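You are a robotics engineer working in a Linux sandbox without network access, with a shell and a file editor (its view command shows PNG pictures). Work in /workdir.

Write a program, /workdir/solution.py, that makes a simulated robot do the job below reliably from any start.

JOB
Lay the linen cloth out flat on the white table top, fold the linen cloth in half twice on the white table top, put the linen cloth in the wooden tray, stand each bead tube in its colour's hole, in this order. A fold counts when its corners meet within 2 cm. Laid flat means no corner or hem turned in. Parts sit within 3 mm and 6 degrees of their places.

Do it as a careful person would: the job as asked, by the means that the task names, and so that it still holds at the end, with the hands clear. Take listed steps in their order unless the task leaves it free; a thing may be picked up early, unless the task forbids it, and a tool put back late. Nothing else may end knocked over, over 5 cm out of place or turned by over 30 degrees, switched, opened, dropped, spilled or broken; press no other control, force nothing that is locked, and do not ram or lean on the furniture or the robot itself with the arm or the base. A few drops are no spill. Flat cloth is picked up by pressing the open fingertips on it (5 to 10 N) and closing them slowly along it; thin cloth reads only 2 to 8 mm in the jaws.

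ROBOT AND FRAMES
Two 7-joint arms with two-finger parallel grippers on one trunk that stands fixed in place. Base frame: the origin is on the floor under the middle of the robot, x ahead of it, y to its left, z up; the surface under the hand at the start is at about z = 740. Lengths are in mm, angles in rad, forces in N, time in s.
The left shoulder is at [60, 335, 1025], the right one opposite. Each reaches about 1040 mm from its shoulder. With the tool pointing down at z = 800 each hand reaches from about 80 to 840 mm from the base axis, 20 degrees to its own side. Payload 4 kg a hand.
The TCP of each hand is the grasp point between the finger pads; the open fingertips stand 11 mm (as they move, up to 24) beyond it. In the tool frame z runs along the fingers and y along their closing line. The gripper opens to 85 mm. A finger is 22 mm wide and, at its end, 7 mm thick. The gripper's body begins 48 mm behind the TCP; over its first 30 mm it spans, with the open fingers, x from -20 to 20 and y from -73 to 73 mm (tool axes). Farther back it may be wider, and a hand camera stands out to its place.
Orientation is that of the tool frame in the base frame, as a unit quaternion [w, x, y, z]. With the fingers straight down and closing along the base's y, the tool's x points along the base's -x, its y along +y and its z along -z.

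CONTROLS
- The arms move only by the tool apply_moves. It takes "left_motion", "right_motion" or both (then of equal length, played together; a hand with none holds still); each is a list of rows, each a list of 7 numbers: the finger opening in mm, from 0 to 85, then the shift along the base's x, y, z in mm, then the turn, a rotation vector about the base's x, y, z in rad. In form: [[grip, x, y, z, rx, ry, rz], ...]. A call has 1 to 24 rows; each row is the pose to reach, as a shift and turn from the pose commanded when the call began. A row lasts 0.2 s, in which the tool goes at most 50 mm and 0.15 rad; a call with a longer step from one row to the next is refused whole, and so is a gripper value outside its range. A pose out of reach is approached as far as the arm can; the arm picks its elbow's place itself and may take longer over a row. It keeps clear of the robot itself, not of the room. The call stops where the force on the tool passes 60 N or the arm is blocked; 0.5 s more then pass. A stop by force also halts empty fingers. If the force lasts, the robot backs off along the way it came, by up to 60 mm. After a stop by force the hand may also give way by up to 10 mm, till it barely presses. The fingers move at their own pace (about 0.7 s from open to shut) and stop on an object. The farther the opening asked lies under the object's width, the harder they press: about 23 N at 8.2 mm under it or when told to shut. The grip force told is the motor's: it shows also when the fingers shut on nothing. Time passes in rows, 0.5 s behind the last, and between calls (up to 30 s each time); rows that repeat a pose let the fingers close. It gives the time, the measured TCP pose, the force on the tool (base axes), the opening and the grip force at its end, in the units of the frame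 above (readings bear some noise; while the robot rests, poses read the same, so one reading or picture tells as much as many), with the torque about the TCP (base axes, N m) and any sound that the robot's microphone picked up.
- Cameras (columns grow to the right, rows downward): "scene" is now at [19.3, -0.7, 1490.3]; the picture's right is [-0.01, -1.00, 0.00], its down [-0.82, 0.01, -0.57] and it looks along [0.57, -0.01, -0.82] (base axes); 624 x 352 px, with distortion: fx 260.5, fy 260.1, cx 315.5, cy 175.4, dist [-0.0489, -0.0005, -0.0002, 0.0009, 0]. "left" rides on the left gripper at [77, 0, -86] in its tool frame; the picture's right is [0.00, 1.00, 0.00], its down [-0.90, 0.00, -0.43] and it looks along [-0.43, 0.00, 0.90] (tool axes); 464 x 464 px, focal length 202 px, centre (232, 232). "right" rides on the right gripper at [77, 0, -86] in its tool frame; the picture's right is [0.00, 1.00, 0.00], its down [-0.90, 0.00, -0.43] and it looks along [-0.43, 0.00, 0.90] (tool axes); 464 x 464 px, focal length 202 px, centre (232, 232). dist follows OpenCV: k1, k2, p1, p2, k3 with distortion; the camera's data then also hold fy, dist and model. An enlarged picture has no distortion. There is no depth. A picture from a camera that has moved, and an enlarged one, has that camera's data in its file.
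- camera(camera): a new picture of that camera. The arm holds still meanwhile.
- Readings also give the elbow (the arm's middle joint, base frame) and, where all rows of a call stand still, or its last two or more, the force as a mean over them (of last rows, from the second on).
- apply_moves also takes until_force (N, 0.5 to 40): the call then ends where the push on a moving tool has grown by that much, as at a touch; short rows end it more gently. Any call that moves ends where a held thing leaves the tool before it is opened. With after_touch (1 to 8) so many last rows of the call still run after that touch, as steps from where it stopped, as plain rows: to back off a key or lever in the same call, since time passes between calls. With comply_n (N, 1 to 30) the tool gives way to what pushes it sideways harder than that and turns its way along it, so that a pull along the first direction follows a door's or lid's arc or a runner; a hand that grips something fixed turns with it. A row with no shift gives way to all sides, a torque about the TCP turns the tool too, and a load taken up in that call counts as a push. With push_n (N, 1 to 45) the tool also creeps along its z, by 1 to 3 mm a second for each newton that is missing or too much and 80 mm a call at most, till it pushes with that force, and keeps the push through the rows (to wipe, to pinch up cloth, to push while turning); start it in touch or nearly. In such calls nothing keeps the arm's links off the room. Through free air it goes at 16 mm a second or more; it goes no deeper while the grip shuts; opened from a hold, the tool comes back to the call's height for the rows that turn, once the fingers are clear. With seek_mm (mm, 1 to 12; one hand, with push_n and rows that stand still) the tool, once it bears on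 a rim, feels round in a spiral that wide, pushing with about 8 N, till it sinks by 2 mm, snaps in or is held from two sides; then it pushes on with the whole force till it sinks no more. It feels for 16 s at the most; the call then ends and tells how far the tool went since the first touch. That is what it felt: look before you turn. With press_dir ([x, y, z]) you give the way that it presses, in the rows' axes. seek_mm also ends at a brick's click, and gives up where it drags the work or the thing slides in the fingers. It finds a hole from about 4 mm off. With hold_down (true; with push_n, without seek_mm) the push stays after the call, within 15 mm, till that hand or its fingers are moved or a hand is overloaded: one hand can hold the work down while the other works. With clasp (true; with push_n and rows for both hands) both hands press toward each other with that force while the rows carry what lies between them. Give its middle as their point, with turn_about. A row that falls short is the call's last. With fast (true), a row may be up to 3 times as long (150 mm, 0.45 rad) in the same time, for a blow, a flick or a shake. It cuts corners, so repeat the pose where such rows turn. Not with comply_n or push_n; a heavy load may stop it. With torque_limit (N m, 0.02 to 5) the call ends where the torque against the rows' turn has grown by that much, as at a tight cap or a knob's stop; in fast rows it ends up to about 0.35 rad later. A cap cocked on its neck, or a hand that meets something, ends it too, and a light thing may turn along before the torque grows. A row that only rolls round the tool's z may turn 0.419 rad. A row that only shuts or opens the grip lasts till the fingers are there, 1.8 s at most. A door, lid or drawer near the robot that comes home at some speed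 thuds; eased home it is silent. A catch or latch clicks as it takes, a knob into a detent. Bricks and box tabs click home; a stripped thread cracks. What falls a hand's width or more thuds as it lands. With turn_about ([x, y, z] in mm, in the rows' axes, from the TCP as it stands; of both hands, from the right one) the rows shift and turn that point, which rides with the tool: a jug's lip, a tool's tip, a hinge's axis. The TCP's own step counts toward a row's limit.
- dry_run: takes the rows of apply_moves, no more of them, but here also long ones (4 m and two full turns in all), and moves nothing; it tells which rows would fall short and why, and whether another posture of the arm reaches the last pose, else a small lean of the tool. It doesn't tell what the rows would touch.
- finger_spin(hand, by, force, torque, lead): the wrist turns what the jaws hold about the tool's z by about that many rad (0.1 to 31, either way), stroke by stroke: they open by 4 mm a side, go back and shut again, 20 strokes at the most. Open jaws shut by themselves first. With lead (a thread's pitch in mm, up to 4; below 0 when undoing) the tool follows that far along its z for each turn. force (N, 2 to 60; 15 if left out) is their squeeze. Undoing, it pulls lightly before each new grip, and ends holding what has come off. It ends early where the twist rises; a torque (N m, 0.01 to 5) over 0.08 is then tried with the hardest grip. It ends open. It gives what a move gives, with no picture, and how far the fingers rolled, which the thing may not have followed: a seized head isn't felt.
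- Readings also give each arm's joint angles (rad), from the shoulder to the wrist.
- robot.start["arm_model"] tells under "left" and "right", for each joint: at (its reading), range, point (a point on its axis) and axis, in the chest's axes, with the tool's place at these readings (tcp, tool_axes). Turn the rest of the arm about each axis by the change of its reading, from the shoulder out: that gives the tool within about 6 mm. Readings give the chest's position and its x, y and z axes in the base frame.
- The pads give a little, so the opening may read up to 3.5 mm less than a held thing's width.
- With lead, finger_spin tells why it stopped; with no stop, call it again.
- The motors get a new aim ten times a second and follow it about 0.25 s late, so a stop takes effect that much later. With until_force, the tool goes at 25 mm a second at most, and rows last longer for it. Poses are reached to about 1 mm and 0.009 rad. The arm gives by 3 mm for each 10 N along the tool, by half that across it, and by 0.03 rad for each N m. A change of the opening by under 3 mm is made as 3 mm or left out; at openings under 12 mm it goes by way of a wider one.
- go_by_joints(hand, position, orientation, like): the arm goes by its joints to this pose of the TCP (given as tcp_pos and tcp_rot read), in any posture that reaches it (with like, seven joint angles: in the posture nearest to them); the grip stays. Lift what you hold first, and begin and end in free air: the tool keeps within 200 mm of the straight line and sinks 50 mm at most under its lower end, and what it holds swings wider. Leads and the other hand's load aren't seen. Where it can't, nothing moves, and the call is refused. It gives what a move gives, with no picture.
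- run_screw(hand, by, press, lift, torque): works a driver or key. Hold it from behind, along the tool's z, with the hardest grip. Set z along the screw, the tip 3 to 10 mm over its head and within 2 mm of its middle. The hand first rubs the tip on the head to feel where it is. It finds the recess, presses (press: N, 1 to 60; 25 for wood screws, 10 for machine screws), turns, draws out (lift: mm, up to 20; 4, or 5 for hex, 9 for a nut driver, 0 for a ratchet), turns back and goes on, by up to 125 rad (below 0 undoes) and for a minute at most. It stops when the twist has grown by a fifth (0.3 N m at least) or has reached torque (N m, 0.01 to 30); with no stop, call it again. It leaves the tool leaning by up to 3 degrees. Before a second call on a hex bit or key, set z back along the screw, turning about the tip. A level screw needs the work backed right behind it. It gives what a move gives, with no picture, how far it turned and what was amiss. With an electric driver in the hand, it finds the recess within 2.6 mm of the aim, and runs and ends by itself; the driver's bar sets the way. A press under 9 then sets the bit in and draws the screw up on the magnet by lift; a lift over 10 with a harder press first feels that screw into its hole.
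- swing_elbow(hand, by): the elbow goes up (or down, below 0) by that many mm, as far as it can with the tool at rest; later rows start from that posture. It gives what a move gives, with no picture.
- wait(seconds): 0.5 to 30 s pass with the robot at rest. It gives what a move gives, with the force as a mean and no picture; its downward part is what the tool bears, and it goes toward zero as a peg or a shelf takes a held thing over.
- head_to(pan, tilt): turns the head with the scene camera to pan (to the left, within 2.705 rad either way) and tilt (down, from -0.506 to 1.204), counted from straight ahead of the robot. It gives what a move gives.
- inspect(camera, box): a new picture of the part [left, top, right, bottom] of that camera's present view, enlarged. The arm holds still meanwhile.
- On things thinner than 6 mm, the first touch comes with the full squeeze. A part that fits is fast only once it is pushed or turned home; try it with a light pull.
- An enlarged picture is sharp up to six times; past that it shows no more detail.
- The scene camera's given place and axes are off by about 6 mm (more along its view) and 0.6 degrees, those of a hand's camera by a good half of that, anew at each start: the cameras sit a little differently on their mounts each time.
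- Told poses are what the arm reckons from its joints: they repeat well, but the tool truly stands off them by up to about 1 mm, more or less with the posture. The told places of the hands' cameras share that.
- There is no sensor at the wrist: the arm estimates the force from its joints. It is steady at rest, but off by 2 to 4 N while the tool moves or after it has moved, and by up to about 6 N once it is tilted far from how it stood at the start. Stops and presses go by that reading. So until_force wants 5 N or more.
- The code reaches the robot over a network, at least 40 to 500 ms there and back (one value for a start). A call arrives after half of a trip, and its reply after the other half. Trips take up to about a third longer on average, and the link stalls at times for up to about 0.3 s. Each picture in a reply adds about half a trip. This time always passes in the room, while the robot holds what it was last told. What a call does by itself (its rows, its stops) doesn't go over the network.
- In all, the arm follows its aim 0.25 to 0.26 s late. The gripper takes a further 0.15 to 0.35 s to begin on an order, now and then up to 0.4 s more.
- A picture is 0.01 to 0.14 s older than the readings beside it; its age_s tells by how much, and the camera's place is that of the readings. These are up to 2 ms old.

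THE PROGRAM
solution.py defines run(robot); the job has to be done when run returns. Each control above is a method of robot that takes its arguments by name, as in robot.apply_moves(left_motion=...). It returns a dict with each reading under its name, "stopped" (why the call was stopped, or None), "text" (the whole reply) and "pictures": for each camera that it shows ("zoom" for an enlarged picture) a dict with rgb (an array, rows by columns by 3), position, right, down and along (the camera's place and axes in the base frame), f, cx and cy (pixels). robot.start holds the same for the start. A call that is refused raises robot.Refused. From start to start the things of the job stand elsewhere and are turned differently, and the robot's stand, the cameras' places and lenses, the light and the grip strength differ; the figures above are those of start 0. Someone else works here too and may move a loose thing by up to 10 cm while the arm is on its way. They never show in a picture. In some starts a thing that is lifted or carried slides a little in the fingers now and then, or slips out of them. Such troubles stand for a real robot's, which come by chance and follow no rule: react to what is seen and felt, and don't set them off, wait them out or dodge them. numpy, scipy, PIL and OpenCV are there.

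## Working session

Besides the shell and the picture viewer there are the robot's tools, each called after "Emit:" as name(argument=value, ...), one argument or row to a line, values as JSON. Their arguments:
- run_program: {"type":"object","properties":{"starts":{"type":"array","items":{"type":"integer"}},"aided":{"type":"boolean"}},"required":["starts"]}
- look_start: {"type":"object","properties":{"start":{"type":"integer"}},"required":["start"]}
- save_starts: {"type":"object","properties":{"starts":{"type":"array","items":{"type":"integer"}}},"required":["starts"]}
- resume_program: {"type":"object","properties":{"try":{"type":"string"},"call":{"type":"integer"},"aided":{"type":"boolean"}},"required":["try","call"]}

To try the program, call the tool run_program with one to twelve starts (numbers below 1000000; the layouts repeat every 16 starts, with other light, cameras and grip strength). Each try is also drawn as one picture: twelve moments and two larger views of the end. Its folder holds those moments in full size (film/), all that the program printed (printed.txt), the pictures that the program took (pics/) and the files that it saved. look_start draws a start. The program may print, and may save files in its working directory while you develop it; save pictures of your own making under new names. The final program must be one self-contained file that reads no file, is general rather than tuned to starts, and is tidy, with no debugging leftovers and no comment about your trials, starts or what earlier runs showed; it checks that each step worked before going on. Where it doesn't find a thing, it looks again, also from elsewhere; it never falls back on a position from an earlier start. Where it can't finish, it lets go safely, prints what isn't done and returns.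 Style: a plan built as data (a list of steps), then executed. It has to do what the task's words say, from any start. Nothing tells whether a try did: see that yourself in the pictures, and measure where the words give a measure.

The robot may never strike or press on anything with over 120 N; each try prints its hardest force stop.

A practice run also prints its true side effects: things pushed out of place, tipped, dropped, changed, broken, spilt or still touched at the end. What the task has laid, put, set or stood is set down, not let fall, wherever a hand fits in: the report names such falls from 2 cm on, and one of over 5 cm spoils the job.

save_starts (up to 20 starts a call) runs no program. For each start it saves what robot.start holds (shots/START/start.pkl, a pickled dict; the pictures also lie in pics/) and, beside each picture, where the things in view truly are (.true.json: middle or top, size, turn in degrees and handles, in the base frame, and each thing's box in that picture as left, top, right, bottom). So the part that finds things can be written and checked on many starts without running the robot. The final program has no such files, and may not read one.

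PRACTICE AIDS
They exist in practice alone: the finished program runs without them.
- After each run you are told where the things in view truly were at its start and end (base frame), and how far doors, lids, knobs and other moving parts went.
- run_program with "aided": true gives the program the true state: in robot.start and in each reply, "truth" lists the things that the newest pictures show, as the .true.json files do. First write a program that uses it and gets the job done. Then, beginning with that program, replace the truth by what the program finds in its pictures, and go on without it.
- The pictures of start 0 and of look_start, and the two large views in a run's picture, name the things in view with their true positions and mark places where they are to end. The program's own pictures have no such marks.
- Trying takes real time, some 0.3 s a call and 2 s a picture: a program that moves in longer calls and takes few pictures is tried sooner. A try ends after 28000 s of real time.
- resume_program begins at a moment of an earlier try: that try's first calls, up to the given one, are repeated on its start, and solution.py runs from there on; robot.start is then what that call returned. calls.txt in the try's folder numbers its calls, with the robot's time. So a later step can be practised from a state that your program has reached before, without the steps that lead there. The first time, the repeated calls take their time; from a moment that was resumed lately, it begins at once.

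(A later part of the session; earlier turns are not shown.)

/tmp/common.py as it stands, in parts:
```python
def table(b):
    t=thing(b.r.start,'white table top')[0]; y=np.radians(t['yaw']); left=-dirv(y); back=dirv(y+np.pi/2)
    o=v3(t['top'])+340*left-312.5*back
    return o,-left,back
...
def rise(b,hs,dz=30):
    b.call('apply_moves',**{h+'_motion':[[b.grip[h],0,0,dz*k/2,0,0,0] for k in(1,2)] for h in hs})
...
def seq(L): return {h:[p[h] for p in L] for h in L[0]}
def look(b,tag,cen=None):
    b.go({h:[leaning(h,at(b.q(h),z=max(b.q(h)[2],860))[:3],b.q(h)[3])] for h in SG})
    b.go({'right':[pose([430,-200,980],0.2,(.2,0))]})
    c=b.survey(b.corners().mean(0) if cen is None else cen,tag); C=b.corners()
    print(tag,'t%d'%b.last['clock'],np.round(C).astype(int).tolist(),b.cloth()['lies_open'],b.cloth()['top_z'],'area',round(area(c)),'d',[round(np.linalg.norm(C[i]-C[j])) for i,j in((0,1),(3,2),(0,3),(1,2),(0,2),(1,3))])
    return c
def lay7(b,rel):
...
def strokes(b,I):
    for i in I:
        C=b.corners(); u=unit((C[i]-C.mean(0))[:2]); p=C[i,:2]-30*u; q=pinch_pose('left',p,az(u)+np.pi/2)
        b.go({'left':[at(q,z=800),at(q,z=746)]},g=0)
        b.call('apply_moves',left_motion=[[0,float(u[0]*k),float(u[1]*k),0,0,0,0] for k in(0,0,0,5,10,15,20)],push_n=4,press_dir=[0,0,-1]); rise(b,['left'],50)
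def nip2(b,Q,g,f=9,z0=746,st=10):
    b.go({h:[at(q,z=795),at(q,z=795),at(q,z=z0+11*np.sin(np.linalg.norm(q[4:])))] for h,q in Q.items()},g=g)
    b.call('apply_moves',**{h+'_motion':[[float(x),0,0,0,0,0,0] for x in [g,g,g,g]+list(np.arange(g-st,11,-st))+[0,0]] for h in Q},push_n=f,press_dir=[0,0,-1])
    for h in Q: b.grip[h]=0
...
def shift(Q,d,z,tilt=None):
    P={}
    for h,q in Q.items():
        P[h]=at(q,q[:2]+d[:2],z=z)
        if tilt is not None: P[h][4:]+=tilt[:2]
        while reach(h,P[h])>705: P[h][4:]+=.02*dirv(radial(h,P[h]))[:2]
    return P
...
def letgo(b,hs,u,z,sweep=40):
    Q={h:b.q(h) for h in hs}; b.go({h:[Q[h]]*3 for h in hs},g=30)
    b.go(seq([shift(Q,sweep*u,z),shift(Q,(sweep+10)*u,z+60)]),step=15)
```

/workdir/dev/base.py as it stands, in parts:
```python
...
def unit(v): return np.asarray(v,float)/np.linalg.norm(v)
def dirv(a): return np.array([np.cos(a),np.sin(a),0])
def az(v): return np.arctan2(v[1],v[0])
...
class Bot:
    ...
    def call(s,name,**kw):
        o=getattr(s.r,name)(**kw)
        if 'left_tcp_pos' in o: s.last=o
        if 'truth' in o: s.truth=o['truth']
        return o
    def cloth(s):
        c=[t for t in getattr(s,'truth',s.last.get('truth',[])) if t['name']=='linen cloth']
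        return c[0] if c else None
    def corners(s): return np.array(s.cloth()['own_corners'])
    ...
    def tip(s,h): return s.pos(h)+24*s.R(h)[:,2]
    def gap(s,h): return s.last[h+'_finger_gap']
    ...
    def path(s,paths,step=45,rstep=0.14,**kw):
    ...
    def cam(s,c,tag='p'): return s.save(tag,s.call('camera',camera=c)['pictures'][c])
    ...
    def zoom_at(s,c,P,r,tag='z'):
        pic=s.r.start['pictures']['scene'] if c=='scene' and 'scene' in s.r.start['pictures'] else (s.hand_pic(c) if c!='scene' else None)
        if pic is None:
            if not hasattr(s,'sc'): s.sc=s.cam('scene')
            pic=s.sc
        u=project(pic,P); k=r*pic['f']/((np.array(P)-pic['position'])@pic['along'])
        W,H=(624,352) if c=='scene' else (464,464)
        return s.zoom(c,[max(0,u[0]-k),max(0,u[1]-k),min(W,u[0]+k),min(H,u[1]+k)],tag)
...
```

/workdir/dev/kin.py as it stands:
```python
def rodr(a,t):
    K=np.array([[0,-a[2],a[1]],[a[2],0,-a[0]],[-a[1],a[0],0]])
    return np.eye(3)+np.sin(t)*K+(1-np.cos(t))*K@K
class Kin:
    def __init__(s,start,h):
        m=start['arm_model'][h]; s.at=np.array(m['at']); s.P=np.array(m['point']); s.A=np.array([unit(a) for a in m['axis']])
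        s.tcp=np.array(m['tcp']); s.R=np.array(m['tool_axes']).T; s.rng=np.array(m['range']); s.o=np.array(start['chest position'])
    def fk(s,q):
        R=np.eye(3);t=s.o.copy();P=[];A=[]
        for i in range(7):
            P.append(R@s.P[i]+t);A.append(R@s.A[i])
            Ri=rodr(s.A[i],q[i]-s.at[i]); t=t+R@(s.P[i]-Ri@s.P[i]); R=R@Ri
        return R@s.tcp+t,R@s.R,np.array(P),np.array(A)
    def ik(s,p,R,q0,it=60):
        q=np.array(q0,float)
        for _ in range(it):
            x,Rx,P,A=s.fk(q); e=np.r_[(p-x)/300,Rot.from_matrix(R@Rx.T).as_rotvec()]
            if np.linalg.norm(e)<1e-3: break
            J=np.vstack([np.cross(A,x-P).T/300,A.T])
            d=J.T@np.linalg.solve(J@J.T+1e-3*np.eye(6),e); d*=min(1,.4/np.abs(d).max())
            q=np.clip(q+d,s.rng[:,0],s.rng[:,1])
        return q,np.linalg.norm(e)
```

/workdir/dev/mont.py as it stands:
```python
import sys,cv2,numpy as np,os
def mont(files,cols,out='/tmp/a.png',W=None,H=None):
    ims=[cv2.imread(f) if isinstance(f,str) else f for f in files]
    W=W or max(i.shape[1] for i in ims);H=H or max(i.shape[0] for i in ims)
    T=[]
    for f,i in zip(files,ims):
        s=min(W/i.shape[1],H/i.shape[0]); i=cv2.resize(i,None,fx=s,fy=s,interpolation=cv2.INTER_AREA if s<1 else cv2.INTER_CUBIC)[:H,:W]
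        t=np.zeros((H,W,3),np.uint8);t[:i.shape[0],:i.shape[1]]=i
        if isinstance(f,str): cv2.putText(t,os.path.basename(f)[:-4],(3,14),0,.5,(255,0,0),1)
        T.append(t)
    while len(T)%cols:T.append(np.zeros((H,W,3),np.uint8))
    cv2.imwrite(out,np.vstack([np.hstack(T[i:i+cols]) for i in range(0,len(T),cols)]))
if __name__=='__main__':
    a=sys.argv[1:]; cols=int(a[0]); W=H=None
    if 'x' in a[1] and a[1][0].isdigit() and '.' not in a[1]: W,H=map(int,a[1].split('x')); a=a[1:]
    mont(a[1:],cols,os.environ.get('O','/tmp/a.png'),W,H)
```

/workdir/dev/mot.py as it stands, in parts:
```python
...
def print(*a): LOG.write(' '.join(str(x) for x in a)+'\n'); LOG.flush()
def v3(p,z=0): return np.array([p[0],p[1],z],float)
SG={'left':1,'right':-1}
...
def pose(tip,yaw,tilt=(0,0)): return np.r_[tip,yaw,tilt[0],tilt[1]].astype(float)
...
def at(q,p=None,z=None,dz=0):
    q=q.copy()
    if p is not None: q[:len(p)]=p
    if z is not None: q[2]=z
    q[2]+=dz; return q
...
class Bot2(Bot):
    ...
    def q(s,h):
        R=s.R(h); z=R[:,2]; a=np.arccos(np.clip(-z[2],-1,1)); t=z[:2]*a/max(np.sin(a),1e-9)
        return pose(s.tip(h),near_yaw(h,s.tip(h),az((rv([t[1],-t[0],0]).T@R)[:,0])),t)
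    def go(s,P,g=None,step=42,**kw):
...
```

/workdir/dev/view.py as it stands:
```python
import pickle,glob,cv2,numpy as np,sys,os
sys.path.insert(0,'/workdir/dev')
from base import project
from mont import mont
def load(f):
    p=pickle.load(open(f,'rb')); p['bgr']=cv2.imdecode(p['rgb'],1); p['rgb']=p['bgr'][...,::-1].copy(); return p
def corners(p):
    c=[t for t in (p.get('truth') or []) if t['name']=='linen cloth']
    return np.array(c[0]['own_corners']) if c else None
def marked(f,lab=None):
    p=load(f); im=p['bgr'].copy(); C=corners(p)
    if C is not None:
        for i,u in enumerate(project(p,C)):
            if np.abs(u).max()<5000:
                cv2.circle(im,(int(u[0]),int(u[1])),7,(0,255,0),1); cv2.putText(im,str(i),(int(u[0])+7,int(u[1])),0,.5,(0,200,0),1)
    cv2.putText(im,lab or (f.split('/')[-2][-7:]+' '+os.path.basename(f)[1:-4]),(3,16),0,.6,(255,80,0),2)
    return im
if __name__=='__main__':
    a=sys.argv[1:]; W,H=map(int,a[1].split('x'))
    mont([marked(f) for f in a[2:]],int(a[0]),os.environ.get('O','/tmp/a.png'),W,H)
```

```bash
cd /workdir; cat runs/012_start119/log.txt; ls runs/012_start119/d*; python3 dev/view.py 4 464x350 runs/012_start119/d00[4-9]* runs/012_start119/d01[0-5]*
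```

```text
start 44.3 [[700, 354, 744], [433, 345, 745], [428, 73, 741], [703, 79, 741]]
nip 3.2 [[686, 357, 743], [456, 349, 745], [447, 74, 741], [688, 81, 741]]
r30 2.2 [[673, 362, 743], [464, 352, 744], [446, 80, 741], [686, 86, 741]]
z805 2.2 [[652, 359, 744], [493, 352, 744], [478, 81, 741], [661, 86, 741]]
z835 2.2 [[625, 358, 743], [522, 353, 748], [505, 84, 741], [633, 87, 741]]
z860 2.2 [[593, 357, 746], [531, 341, 765], [534, 84, 741], [598, 86, 741]]
z900 2.2 [[563, 359, 781], [527, 340, 806], [561, 82, 776], [569, 83, 775]]
runs/012_start119/d001_p.pkl
runs/012_start119/d002_start.pkl
runs/012_start119/d003_p.pkl
runs/012_start119/d004_start.pkl
runs/012_start119/d005_nip.pkl
runs/012_start119/d006_nip.pkl
runs/012_start119/d007_r30.pkl
runs/012_start119/d008_r30.pkl
runs/012_start119/d009_z805.pkl
runs/012_start119/d010_z805.pkl
runs/012_start119/d011_z835.pkl
runs/012_start119/d012_z835.pkl
runs/012_start119/d013_z860.pkl
runs/012_start119/d014_z860.pkl
runs/012_start119/d015_z900.pkl
runs/012_start119/d016_z900.pkl
```

View /tmp/a.png

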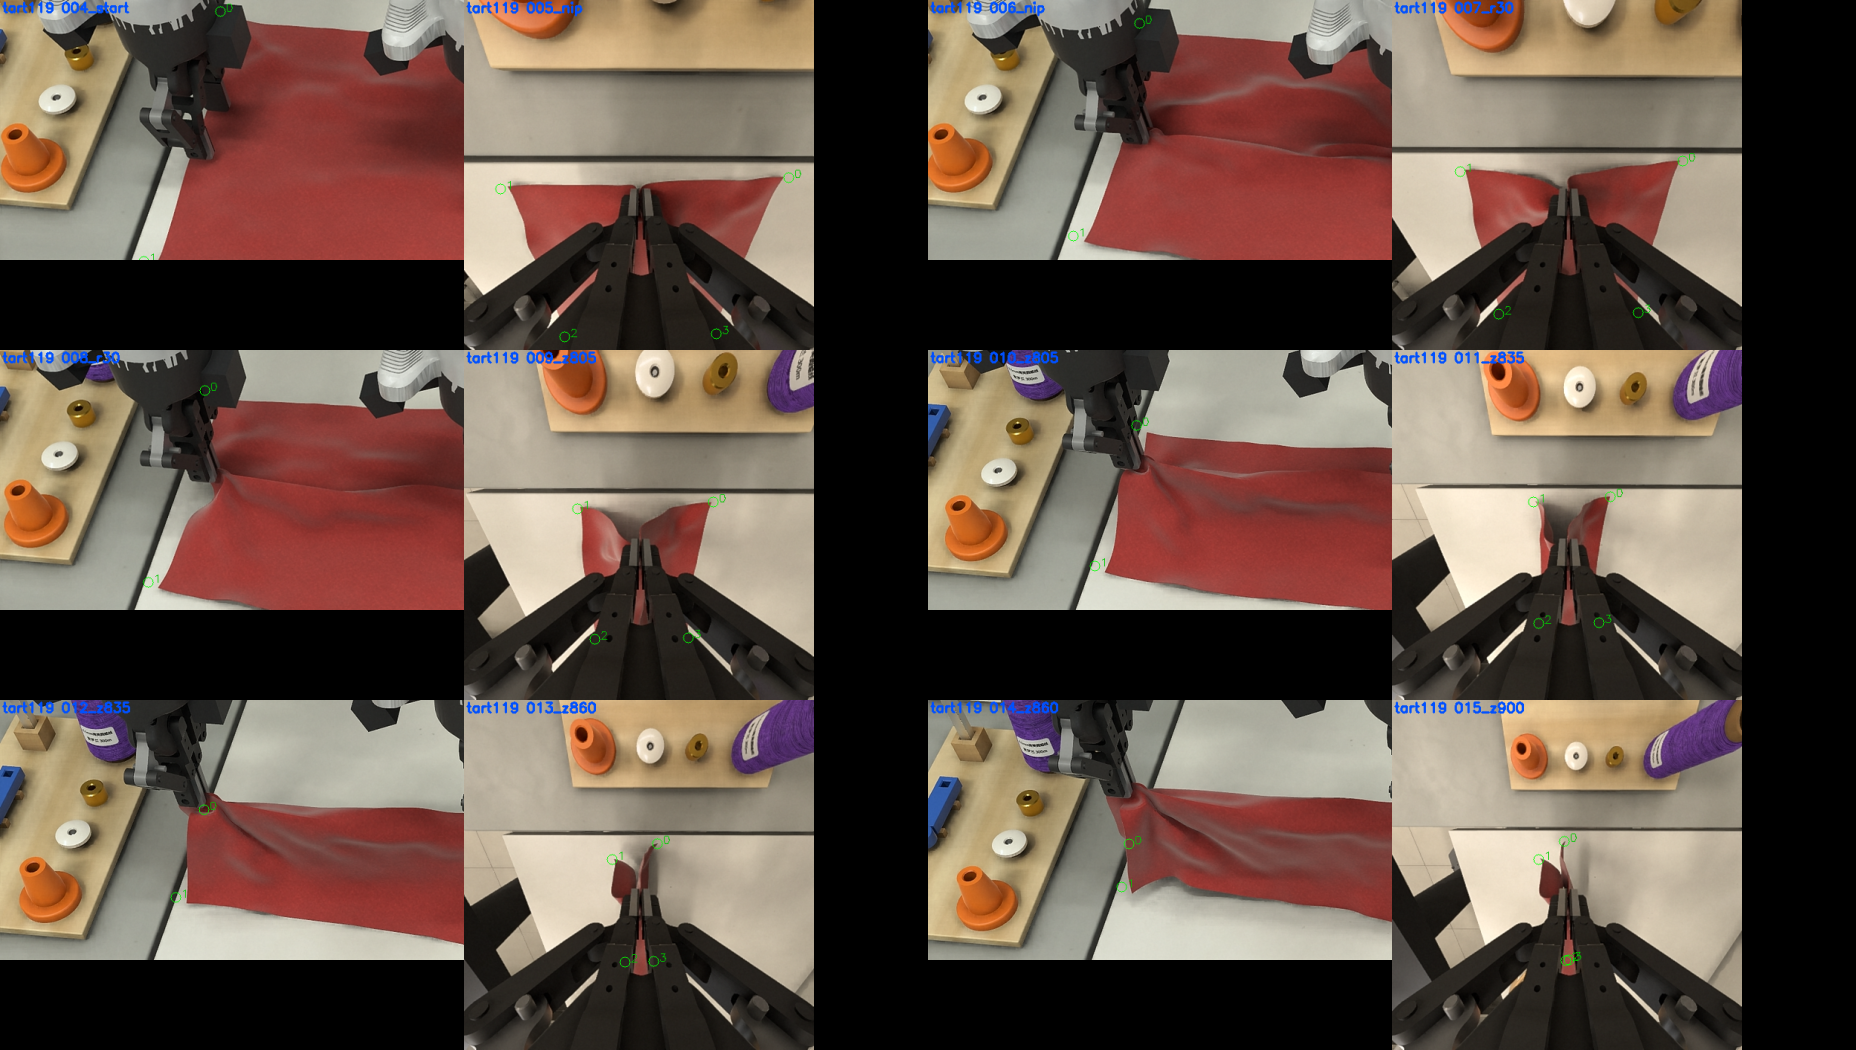

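```bash
cd /workdir && sed -i "s/pose(\[430,-200,980\],0.2,(.2,0))/pose([380,-380,980],0.,(.1,0))/g" dev/mot.py /tmp/common.py && cat > /tmp/exp.py <<'EOF'
def over_edge(b,Q,o,bk,H,lat):
    m=np.mean([q[:3] for q in Q.values()],0); rt=np.array([bk[1],-bk[0],0]); d=(o+lat*rt)-m; d[2]=0
    b.go(seq([shift({h:b.q(h) for h in Q},0*bk,740+H+25),shift(Q,d-50*bk,740+H+25)]),step=35); b.call('wait',seconds=.5); print('hang',[b.gap(h) for h in Q],np.round(b.corners()[:,2]-740))
    b.go(seq([shift(Q,d+s*bk,740+z) for s,z in((-50,H-45),(10,55),(80,35),(150,16))]),step=22)
def run(robot):
    b=Bot2(robot); rng=np.random.default_rng(int(robot.start['pictures']['scene']['rgb'].astype(int).sum())+3)
    g=float(rng.choice([58,72])); f=float(rng.choice([10,15])); g2=float(rng.choice([72,85])); a=rng.choice([22,34]); g3=float(rng.choice([58,72])); ins=18; print(g,f,g2,a,g3)
    lay7(b,'low'); b.go({'right':[pose([380,-380,980],0.,(.1,0))]}); b.cam('left'); strokes(b,(0,3)); look(b,'flat'); o,rt,bk=table(b)
    C=b.corners(); C[:,2]=740
    if b.cloth()['lies_open']<.9: return
    ml,mr=(C[0]+C[1])/2,(C[2]+C[3])/2; w=unit(mr-ml); u=np.array([w[1],-w[0],0]); mid=(ml+mr)/2
    Q={'left':pose(ml+ins*w,az(-w)),'right':pose(mr-ins*w,az(-w))}
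    b.go({h:[at(Q[h],z=880)] for h in SG},g=g); nip2(b,Q,g,f); gs=[b.gap(h) for h in SG]; rise(b,SG); b.go({h:[at(Q[h],z=785)] for h in SG},step=15); b.cam('left','tent'); b.cam('right','tentR'); b.cam('scene')
    print('tent',gs,[b.gap(h) for h in SG],np.round((b.corners()-mid)@u))
    over_edge(b,Q,o,bk,137-g/2,150); letgo(b,SG,bk,754,g/2+10); c=look(b,'fold1'); h='left'
    C=b.corners(); C[:,2]=740; ml,mr=(C[0]+C[1])/2,(C[2]+C[3])/2; w=unit(mr-ml); u=np.array([-w[1],w[0],0])
    p=(ml+mr)/2+66*u; Q={h:pose(p,az(u))}; b.go({h:[at(Q[h],z=820)]},g=g2); nip2(b,Q,g2,f,748); gs=b.gap(h); rise(b,[h]); b.go({h:[at(Q[h],z=785)]},step=15); b.cam('left','tent2'); b.cam('scene')
    print('tent2',gs,b.gap(h),np.round((b.corners()-p)@w))
    Q={h:pose(p,az(bk)+np.pi/2)}; over_edge(b,Q,o,bk,137-g2/2,150); letgo(b,[h],bk,757,g2/2+10); c=look(b,'fold2')
    r=cv2.minAreaRect(c.astype(np.float32)); print(np.round(r[1])); cen=v3(r[0],740); p=cen+bk*(((c-cen[:2])@bk[:2]).max()-a)
    Q={h:pose(p,az(bk)+np.pi/2)}; b.go({h:[at(Q[h],z=860)]},g=g3); nip2(b,Q,g3,f,756); gs=b.gap(h); rise(b,[h]); H=137-a-g3/2+10
    T=[t for t in b.truth if t['name']=='wooden tray' and 'top' in t][0]; ty=np.radians(T['yaw']); ty-=np.pi/2*np.round((ty-az(rt))/(np.pi/2)); v=dirv(ty)
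    b.go({h:[at(Q[h],Q[h][:2]-50*bk[:2],z=740+H+45)]},step=25); print('hang3',gs,b.gap(h),np.round(b.corners()[:,2]-740)); b.zoom_at('scene',b.tip(h)-[0,0,50],150,'hang3')
    Q={h:pose(v3(T['top'],930),ty+np.pi/2)}; b.go(seq([shift(Q,-135*v,740+H+45)]),step=25); end=68-a-g3/2
    b.go(seq([shift(Q,s*v,z) for s,z in((-135,740+H+5),(-70,820),(-20,795),(end,775),(end,757))]),step=18); print('down',np.round(b.corners()))
    b.call('apply_moves',left_motion=[[float(x),float(v[0]*x/2),float(v[1]*x/2),0,0,0,0] for x in [0,0]+list(np.linspace(14,g3,5))+[g3]],push_n=6,press_dir=[0,0,-1]); b.grip[h]=g3; rise(b,[h],50)
    look(b,'tray',v3(T['top'],740))
EOF
cat dev/base.py dev/kin.py dev/vis.py dev/mot.py /tmp/common.py /tmp/exp.py > solution.py
```

```text
(no output)
```

Emit:
run_program(
  starts=[7,23,39,71,87,103,119,135],
  aided=true,
)

```text
start 7: the program ran to its end; ended at 91 s after 32 calls; force stops 0; side effects: none; picture: runs/013_start7/film.png
truly, at the start (base frame, mm): linen cloth middle [562.0, 198.0, 757.0], its own corners [[555.0, 320.0, 741.0], [534.0, 204.0, 743.0], [505.0, 167.0, 741.0], [665.0, 238.0, 741.0]], 31% lying open; white table top top [672.0, 23.0, 740.0], turned -90.0 degrees; wooden tray top [522.0, -59.0, 745.0], turned -122.0 degrees; wooden tray middle [543.0, -72.0, 754.0], turned -122.0 degrees; bead tube middle [769.0, -193.0, 768.0], turned 133.0 degrees; bead tube middle [413.0, -243.0, 768.0], turned -49.0 degrees; bead tube middle [583.0, -264.0, 768.0], turned 102.0 degrees; bead tube middle [692.0, -252.0, 768.0], turned 149.0 degrees; cone holder middle [513.0, 468.0, 774.0], turned -90.0 degrees; tension disc middle [577.0, 468.0, 762.0], turned -90.0 degrees; violet cord cone middle [693.0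, 468.0, 813.0], turned -90.0 degrees; tension weight middle [629.0, 468.0, 759.0], turned -90.0 degrees
truly, at the end (base frame, mm): linen cloth middle [562.0, 206.0, 744.0], its own corners [[701.0, 340.0, 741.0], [430.0, 331.0, 745.0], [456.0, 63.0, 741.0], [666.0, 75.0, 742.0]], 85% lying open; white table top top [672.0, 23.0, 740.0], turned -90.0 degrees; wooden tray top [522.0, -59.0, 745.0], turned -122.0 degrees; wooden tray middle [543.0, -72.0, 754.0], turned -122.0 degrees; bead tube middle [769.0, -193.0, 768.0], turned 133.0 degrees; bead tube middle [413.0, -243.0, 768.0], turned -49.0 degrees; bead tube middle [583.0, -264.0, 768.0], turned 102.0 degrees; bead tube middle [692.0, -252.0, 768.0], turned 149.0 degrees; cone holder middle [513.0, 468.0, 774.0], turned -90.0 degrees; tension disc middle [577.0, 468.0, 762.0], turned -90.0 degrees; violet cord cone middle [693.0, 468.0, 813.0], turned -90.0 degrees; tension weight middle [629.0, 468.0, 759.0], turned -90.0 degrees; tension disc middle [511.0, 548.0, 762.0], turned -90.0 degrees; spooler parts board middle [605.0, 508.0, 757.0], turned -90.0 degrees; guide arm middle [604.0, 548.0, 765.0], turned -90.0 degrees; guide mast middle [695.0, 548.0, 835.0], turned -90.0 degrees

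start 23: the program ran to its end; ended at 197 s after 79 calls; force stops 0; side effects: none; picture: runs/013_start23/film.png
truly, at the start (base frame, mm): linen cloth middle [562.0, 198.0, 757.0], its own corners [[555.0, 320.0, 741.0], [534.0, 204.0, 743.0], [505.0, 167.0, 741.0], [665.0, 238.0, 741.0]], 31% lying open; white table top top [672.0, 23.0, 740.0], turned -90.0 degrees; wooden tray top [522.0, -59.0, 745.0], turned -122.0 degrees; wooden tray middle [543.0, -72.0, 754.0], turned -122.0 degrees; bead tube middle [769.0, -193.0, 768.0], turned 133.0 degrees; bead tube middle [413.0, -243.0, 768.0], turned -49.0 degrees; bead tube middle [583.0, -264.0, 768.0], turned 102.0 degrees; bead tube middle [692.0, -252.0, 768.0], turned 149.0 degrees
truly, at the end (base frame, mm): linen cloth middle [539.0, -41.0, 756.0], its own corners [[524.0, 40.0, 766.0], [517.0, 25.0, 758.0], [517.0, 45.0, 762.0], [515.0, 39.0, 754.0]], 20% lying open; white table top top [672.0, 23.0, 740.0], turned -90.0 degrees; wooden tray top [522.0, -59.0, 745.0], turned -122.0 degrees; wooden tray middle [543.0, -72.0, 754.0], turned -122.0 degrees; bead tube middle [769.0, -193.0, 768.0], turned 133.0 degrees; bead tube middle [413.0, -243.0, 768.0], turned -49.0 degrees; bead tube middle [583.0, -264.0, 768.0], turned 102.0 degrees; bead tube middle [692.0, -252.0, 768.0], turned 149.0 degrees

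start 39: the program ran to its end; ended at 203 s after 84 calls; force stops 0; side effects: none; picture: runs/013_start39/film.png
truly, at the start (base frame, mm): linen cloth middle [562.0, 198.0, 757.0], its own corners [[555.0, 320.0, 741.0], [534.0, 204.0, 743.0], [505.0, 167.0, 741.0], [665.0, 238.0, 741.0]], 31% lying open; white table top top [672.0, 23.0, 740.0], turned -90.0 degrees; wooden tray top [522.0, -59.0, 745.0], turned -122.0 degrees; wooden tray middle [543.0, -72.0, 754.0], turned -122.0 degrees; bead tube middle [769.0, -193.0, 768.0], turned 133.0 degrees; bead tube middle [413.0, -243.0, 768.0], turned -49.0 degrees; bead tube middle [583.0, -264.0, 768.0], turned 102.0 degrees; bead tube middle [692.0, -252.0, 768.0], turned 149.0 degrees; cone holder middle [513.0, 468.0, 774.0], turned -90.0 degrees; tension disc middle [577.0, 468.0, 762.0], turned -90.0 degrees; violet cord cone middle [693.0, 468.0, 813.0], turned -90.0 degrees; tension weight middle [629.0, 468.0, 759.0], turned -90.0 degrees
truly, at the end (base frame, mm): linen cloth middle [525.0, -43.0, 751.0], its own corners [[517.0, 44.0, 748.0], [500.0, 36.0, 756.0], [502.0, 56.0, 750.0], [522.0, 42.0, 748.0]], 25% lying open; white table top top [672.0, 23.0, 740.0], turned -90.0 degrees; wooden tray top [522.0, -59.0, 745.0], turned -122.0 degrees; wooden tray middle [543.0, -72.0, 754.0], turned -122.0 degrees; bead tube middle [769.0, -193.0, 768.0], turned 133.0 degrees; bead tube middle [413.0, -243.0, 768.0], turned -49.0 degrees; bead tube middle [583.0, -264.0, 768.0], turned 102.0 degrees; bead tube middle [692.0, -252.0, 768.0], turned 149.0 degrees

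start 71: the program ran to its end; ended at 191 s after 79 calls; force stops 0; side effects: none; picture: runs/013_start71/film.png
truly, at the start (base frame, mm): linen cloth middle [562.0, 198.0, 757.0], its own corners [[555.0, 320.0, 741.0], [534.0, 204.0, 743.0], [505.0, 167.0, 741.0], [665.0, 238.0, 741.0]], 31% lying open; white table top top [672.0, 23.0, 740.0], turned -90.0 degrees; wooden tray top [522.0, -59.0, 745.0], turned -122.0 degrees; wooden tray middle [543.0, -72.0, 754.0], turned -122.0 degrees; bead tube middle [769.0, -193.0, 768.0], turned 133.0 degrees; bead tube middle [413.0, -243.0, 768.0], turned -49.0 degrees; bead tube middle [583.0, -264.0, 768.0], turned 102.0 degrees; bead tube middle [692.0, -252.0, 768.0], turned 149.0 degrees
truly, at the end (base frame, mm): linen cloth middle [533.0, -48.0, 754.0], its own corners [[529.0, 40.0, 771.0], [526.0, 27.0, 753.0], [502.0, 32.0, 750.0], [520.0, 29.0, 746.0]], 23% lying open; white table top top [672.0, 23.0, 740.0], turned -90.0 degrees; wooden tray top [522.0, -59.0, 745.0], turned -122.0 degrees; wooden tray middle [543.0, -72.0, 754.0], turned -122.0 degrees; bead tube middle [769.0, -193.0, 768.0], turned 133.0 degrees; bead tube middle [413.0, -243.0, 768.0], turned -49.0 degrees; bead tube middle [583.0, -264.0, 768.0], turned 102.0 degrees; bead tube middle [692.0, -252.0, 768.0], turned 149.0 degrees

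start 87: the program ran to its end; ended at 209 s after 79 calls; force stops 0; side effects: none; picture: runs/013_start87/film.png
truly, at the start (base frame, mm): linen cloth middle [562.0, 198.0, 757.0], its own corners [[555.0, 320.0, 741.0], [534.0, 204.0, 743.0], [505.0, 167.0, 741.0], [665.0, 238.0, 741.0]], 31% lying open; white table top top [672.0, 23.0, 740.0], turned -90.0 degrees; wooden tray top [522.0, -59.0, 745.0], turned -122.0 degrees; wooden tray middle [543.0, -72.0, 754.0], turned -122.0 degrees; bead tube middle [769.0, -193.0, 768.0], turned 133.0 degrees; bead tube middle [413.0, -243.0, 768.0], turned -49.0 degrees; bead tube middle [583.0, -264.0, 768.0], turned 102.0 degrees; bead tube middle [692.0, -252.0, 768.0], turned 149.0 degrees; cone holder middle [513.0, 468.0, 774.0], turned -90.0 degrees; tension disc middle [577.0, 468.0, 762.0], turned -90.0 degrees; violet cord cone middle [693.0, 468.0, 813.0], turned -90.0 degrees; tension weight middle [629.0, 468.0, 759.0], turned -90.0 degrees; spooler parts board middle [605.0, 508.0, 757.0], turned -90.0 degrees; tension disc middle [511.0, 548.0, 762.0], turned -90.0 degrees
truly, at the end (base frame, mm): linen cloth middle [531.0, -48.0, 751.0], its own corners [[522.0, 43.0, 755.0], [508.0, 37.0, 751.0], [504.0, 42.0, 749.0], [513.0, 31.0, 747.0]], 25% lying open; white table top top [672.0, 23.0, 740.0], turned -90.0 degrees; wooden tray top [522.0, -59.0, 745.0], turned -122.0 degrees; wooden tray middle [543.0, -72.0, 754.0], turned -122.0 degrees; bead tube middle [769.0, -193.0, 768.0], turned 133.0 degrees; bead tube middle [413.0, -243.0, 768.0], turned -49.0 degrees; bead tube middle [583.0, -264.0, 768.0], turned 102.0 degrees; bead tube middle [692.0, -252.0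, 768.0], turned 149.0 degrees

start 103: the program ran to its end; ended at 184 s after 79 calls; force stops 0; side effects: none; picture: runs/013_start103/film.png
truly, at the start (base frame, mm): linen cloth middle [562.0, 198.0, 757.0], its own corners [[555.0, 320.0, 741.0], [534.0, 204.0, 743.0], [505.0, 167.0, 741.0], [665.0, 238.0, 741.0]], 31% lying open; white table top top [672.0, 23.0, 740.0], turned -90.0 degrees; wooden tray top [522.0, -59.0, 745.0], turned -122.0 degrees; wooden tray middle [543.0, -72.0, 754.0], turned -122.0 degrees; bead tube middle [769.0, -193.0, 768.0], turned 133.0 degrees; bead tube middle [413.0, -243.0, 768.0], turned -49.0 degrees; bead tube middle [583.0, -264.0, 768.0], turned 102.0 degrees; bead tube middle [692.0, -252.0, 768.0], turned 149.0 degrees; cone holder middle [513.0, 468.0, 774.0], turned -90.0 degrees
truly, at the end (base frame, mm): linen cloth middle [533.0, -39.0, 753.0], its own corners [[510.0, 51.0, 756.0], [508.0, 40.0, 756.0], [494.0, 40.0, 749.0], [515.0, 48.0, 749.0]], 22% lying open; white table top top [672.0, 23.0, 740.0], turned -90.0 degrees; wooden tray top [522.0, -59.0, 745.0], turned -122.0 degrees; wooden tray middle [543.0, -72.0, 754.0], turned -122.0 degrees; bead tube middle [769.0, -193.0, 768.0], turned 133.0 degrees; bead tube middle [413.0, -243.0, 768.0], turned -49.0 degrees; bead tube middle [583.0, -264.0, 768.0], turned 102.0 degrees; bead tube middle [692.0, -252.0, 768.0], turned 149.0 degrees

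start 119: the program ran to its end; ended at 193 s after 79 calls; force stops 0; side effects: none; picture: runs/013_start119/film.png
truly, at the start (base frame, mm): linen cloth middle [562.0, 198.0, 757.0], its own corners [[555.0, 320.0, 741.0], [534.0, 204.0, 743.0], [505.0, 167.0, 741.0], [665.0, 238.0, 741.0]], 31% lying open; white table top top [672.0, 23.0, 740.0], turned -90.0 degrees; wooden tray top [522.0, -59.0, 745.0], turned -122.0 degrees; wooden tray middle [543.0, -72.0, 754.0], turned -122.0 degrees; bead tube middle [769.0, -193.0, 768.0], turned 133.0 degrees; bead tube middle [413.0, -243.0, 768.0], turned -49.0 degrees; bead tube middle [583.0, -264.0, 768.0], turned 102.0 degrees; bead tube middle [692.0, -252.0, 768.0], turned 149.0 degrees
truly, at the end (base frame, mm): linen cloth middle [525.0, -44.0, 754.0], its own corners [[511.0, 49.0, 746.0], [494.0, 24.0, 751.0], [494.0, 41.0, 750.0], [523.0, 40.0, 749.0]], 23% lying open; white table top top [672.0, 23.0, 740.0], turned -90.0 degrees; wooden tray top [522.0, -59.0, 745.0], turned -122.0 degrees; wooden tray middle [543.0, -72.0, 754.0], turned -122.0 degrees; bead tube middle [769.0, -193.0, 768.0], turned 133.0 degrees; bead tube middle [413.0, -243.0, 768.0], turned -49.0 degrees; bead tube middle [583.0, -264.0, 768.0], turned 102.0 degrees; bead tube middle [692.0, -252.0, 768.0], turned 149.0 degrees

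start 135: the program ran to its end; ended at 190 s after 79 calls; force stops 0; side effects: none; picture: runs/013_start135/film.png
truly, at the start (base frame, mm): linen cloth middle [562.0, 198.0, 757.0], its own corners [[555.0, 320.0, 741.0], [534.0, 204.0, 743.0], [505.0, 167.0, 741.0], [665.0, 238.0, 741.0]], 31% lying open; white table top top [672.0, 23.0, 740.0], turned -90.0 degrees; wooden tray top [522.0, -59.0, 745.0], turned -122.0 degrees; wooden tray middle [543.0, -72.0, 754.0], turned -122.0 degrees; bead tube middle [769.0, -193.0, 768.0], turned 133.0 degrees; bead tube middle [413.0, -243.0, 768.0], turned -49.0 degrees; bead tube middle [583.0, -264.0, 768.0], turned 102.0 degrees; bead tube middle [692.0, -252.0, 768.0], turned 149.0 degrees; cone holder middle [513.0, 468.0, 774.0], turned -90.0 degrees; tension disc middle [577.0, 468.0, 762.0], turned -90.0 degrees; violet cord cone middle [693.0, 468.0, 813.0], turned -90.0 degrees; tension weight middle [629.0, 468.0, 759.0], turned -90.0 degrees; spooler parts board middle [605.0, 508.0, 757.0], turned -90.0 degrees; tension disc middle [511.0, 548.0, 762.0], turned -90.0 degrees; guide mast middle [695.0, 548.0, 835.0], turned -90.0 degrees
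truly, at the end (base frame, mm): linen cloth middle [540.0, -44.0, 752.0], its own corners [[525.0, 43.0, 767.0], [501.0, 30.0, 754.0], [533.0, 36.0, 762.0], [525.0, 41.0, 762.0]], 24% lying open; white table top top [672.0, 23.0, 740.0], turned -90.0 degrees; wooden tray top [522.0, -59.0, 745.0], turned -122.0 degrees; wooden tray middle [543.0, -72.0, 754.0], turned -122.0 degrees; bead tube middle [769.0, -193.0, 768.0], turned 133.0 degrees; bead tube middle [413.0, -243.0, 768.0], turned -49.0 degrees; bead tube middle [583.0, -264.0, 768.0], turned 102.0 degrees; bead tube middle [692.0, -252.0, 768.0], turned 149.0 degrees
```

```bash
cd /workdir; S="23 39 71 87 103 119 135"; for s in $S; do echo == $s; grep -v '^over\|^taut\|^laid\|^lift\|^down\|^ \[\|^flat' runs/013_start$s/log.txt | sed 's/, /,/g; s/\. / /g; s/\.\]/]/g; s/t[0-9]* \[\[.*\]\]//; s/  */ /g' | cut -c1-100 | tr '\n' ';'; echo; done; python3 dev/view.py 7 270x270 $(for k in fold1 fold2 hang3 tray; do for s in $S; do ls runs/013_start$s/d*$k.pkl; done; done )
```

```text
== 23
58.0 15.0 72.0 34 58.0;tent [2.9,2.9] [2.9,2.9] [-95 92 90 -92];hang [2.9,2.9] [24 24 24 21];fold1 0.47 765.0 area 35846 d [12,8,276,272,284,264];tent2 2.4 2.4 [-105 -92 65 66];hang [2.4] [ 0 16 30 28];fold2 0.25 782.0 area 20571 d [22,20,18,18,32,8];[147 161];hang3 2.9 2.9 [17 49 2 19];tray 0.2 793.0 area 16417 d [18,10,15,20,9,15];
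== 39
72.0 15.0 85.0 34 72.0;tent [4.7,4.3] [2.9,2.5] [-92 91 88 -76];hang [2.9,2.5] [21 16 40 27];fold1 0.48 762.0 area 35248 d [17,18,276,273,287,262];tent2 8.3 2.9 [-92 -77 82 83];hang [2.9] [ 3 19 13 2];fold2 0.27 765.0 area 19708 d [24,30,12,9,19,32];[145 151];hang3 6.5 6.1 [31 50 22 27];tray 0.25 777.0 area 17841 d [20,24,5,21,19,24];
== 71
72.0 10.0 85.0 34 58.0;tent [4.0,4.4] [3.1,2.1] [-95 91 89 -91];hang [3.1,2.1] [15 17 16 17];fold1 0.48 764.0 area 35899 d [12,6,278,271,282,267];tent2 6.3 3.1 [-103 -87 73 71];hang [3.1] [-9 13 32 21];fold2 0.25 777.0 area 18765 d [24,20,30,30,45,12];[140 162];hang3 3.1 3.1 [10 42 42 39];tray 0.23 784.0 area 17046 d [22,19,29,25,35,9];
== 87
58.0 15.0 85.0 22 58.0;tent [2.5,2.8] [2.5,2.8] [-95 90 99 -94];hang [2.5,2.8] [22 23 34 24];fold1 0.49 759.0 area 35773 d [11,11,275,273,283,265];tent2 2.8 2.8 [-91 -79 79 73];hang [2.8] [ 2 21 20 23];fold2 0.26 769.0 area 20130 d [20,9,25,9,27,10];[139 156];hang3 3.1 2.8 [24 43 28 40];tray 0.25 776.0 area 18918 d [16,14,17,7,19,9];
== 103
72.0 10.0 85.0 34 72.0;tent [3.1,3.1] [2.7,3.1] [-95 91 88 -95];hang [2.7,3.1] [16 16 17 17];fold1 0.47 766.0 area 34961 d [15,11,276,273,287,262];tent2 2.4 2.4 [-109 -91 89 99];hang [2.4] [-10 10 8 -7];fold2 0.26 769.0 area 19982 d [17,20,8,12,26,11];[156 139];hang3 4.1 4.1 [22 43 39 26];tray 0.22 780.0 area 17200 d [11,22,9,16,21,13];
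== 119
72.0 10.0 85.0 34 58.0;tent [3.2,4.3] [2.9,2.5] [-90 95 95 -81];hang [2.9,2.9] [19 33 24 23];fold1 0.48 763.0 area 34570 d [10,12,276,273,282,267];tent2 2.5 2.5 [-85 -76 92 92];hang [2.5] [ 9 14 5 4];fold2 0.26 777.0 area 19154 d [17,21,31,20,10,36];[150 147];hang3 6.1 4.3 [30 57 28 24];tray 0.23 784.0 area 16592 d [31,29,15,17,19,33];
== 135
58.0 15.0 85.0 34 58.0;tent [2.8,2.0] [2.8,2.0] [ -91 94 81 -106];hang [2.8,2.0] [26 29 39 14];fold1 0.49 766.0 area 37292 d [32,38,273,270,298,243];tent2 7.2 6.8 [-99 -68 98 80];hang [2.4] [-13 34 -3 -12];fold2 0.28 765.0 area 20816 d [49,10,2,40,12,49];[159 157];hang3 3.6 3.2 [29 67 11 18];tray 0.24 777.0 area 18511 d [30,9,5,34,12,28];
```

View /tmp/a.png

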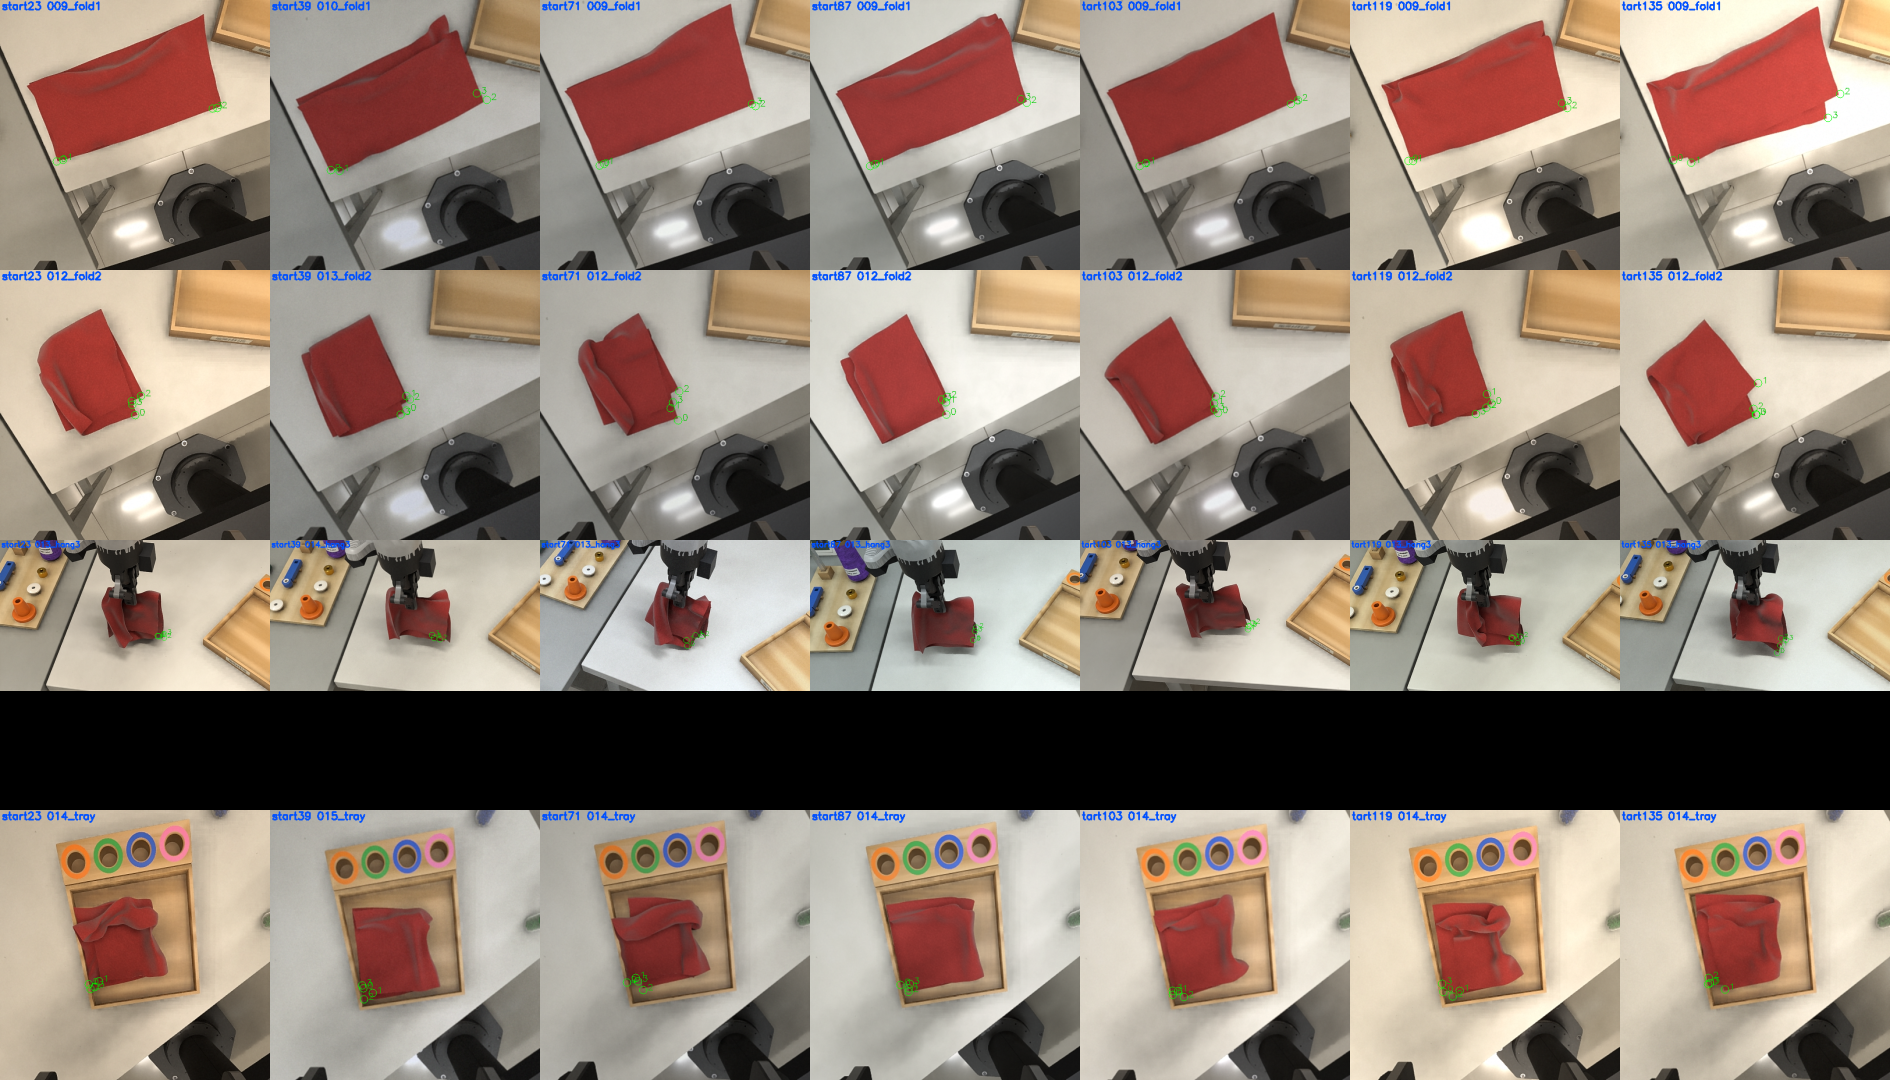

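```bash
cd /workdir && cat > /tmp/an.py <<'EOF'
import sys,glob,numpy as np
sys.path.insert(0,'dev')
from view import *
for d in sorted(glob.glob('runs/013_start*')):
    out=[]
    for k in('fold1','fold2','tray'):
        f=glob.glob(d+'/d*_%s.pkl'%k)
        if not f: continue
        C=corners(load(f[0]))[:,:2]
        if k=='fold1': out.append((C[0]-C[1],C[3]-C[2]))
        else: out.append((C[0]-C[1],C[3]-C[2],(C[0]+C[1]-C[2]-C[3])/2))
    print(d[-8:],' | '.join(' '.join(str(np.round(v).astype(int).tolist()) for v in o) for o in out))
EOF
python3 /tmp/an.py; S="23 39 71 87 103 119 135"; python3 dev/view.py 7 270x270 $(for k in tent tent2; do for s in $S; do ls runs/013_start$s/d*_$k.pkl; done; done )
```

```text
start103 [0, 14] [-1, 11] | [-16, 1] [-16, 11] [-8, 3] | [2, 11] [21, 8] [4, 2]
start119 [3, 9] [10, 6] | [-16, -1] [-2, 21] [11, -20] | [17, 25] [29, -1] [-6, -4]
start135 [13, 29] [-28, 26] | [-42, 26] [-10, 1] [15, -12] | [24, 13] [-8, 5] [-16, -2]
_start23 [1, 12] [1, 8] | [-22, 4] [-6, 19] [-9, 10] | [7, 15] [-2, -6] [4, -10]
_start39 [7, 15] [14, 12] | [-20, 11] [-14, 26] [4, -4] | [17, 8] [20, -14] [-4, -9]
3_start7 
_start71 [0, 11] [5, 4] | [-23, -3] [-10, 17] [-24, 14] | [3, 13] [18, -3] [16, 3]
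_start87 [1, 10] [8, 8] | [-17, 8] [1, 9] [-16, 4] | [14, 6] [9, -11] [6, 4]
```

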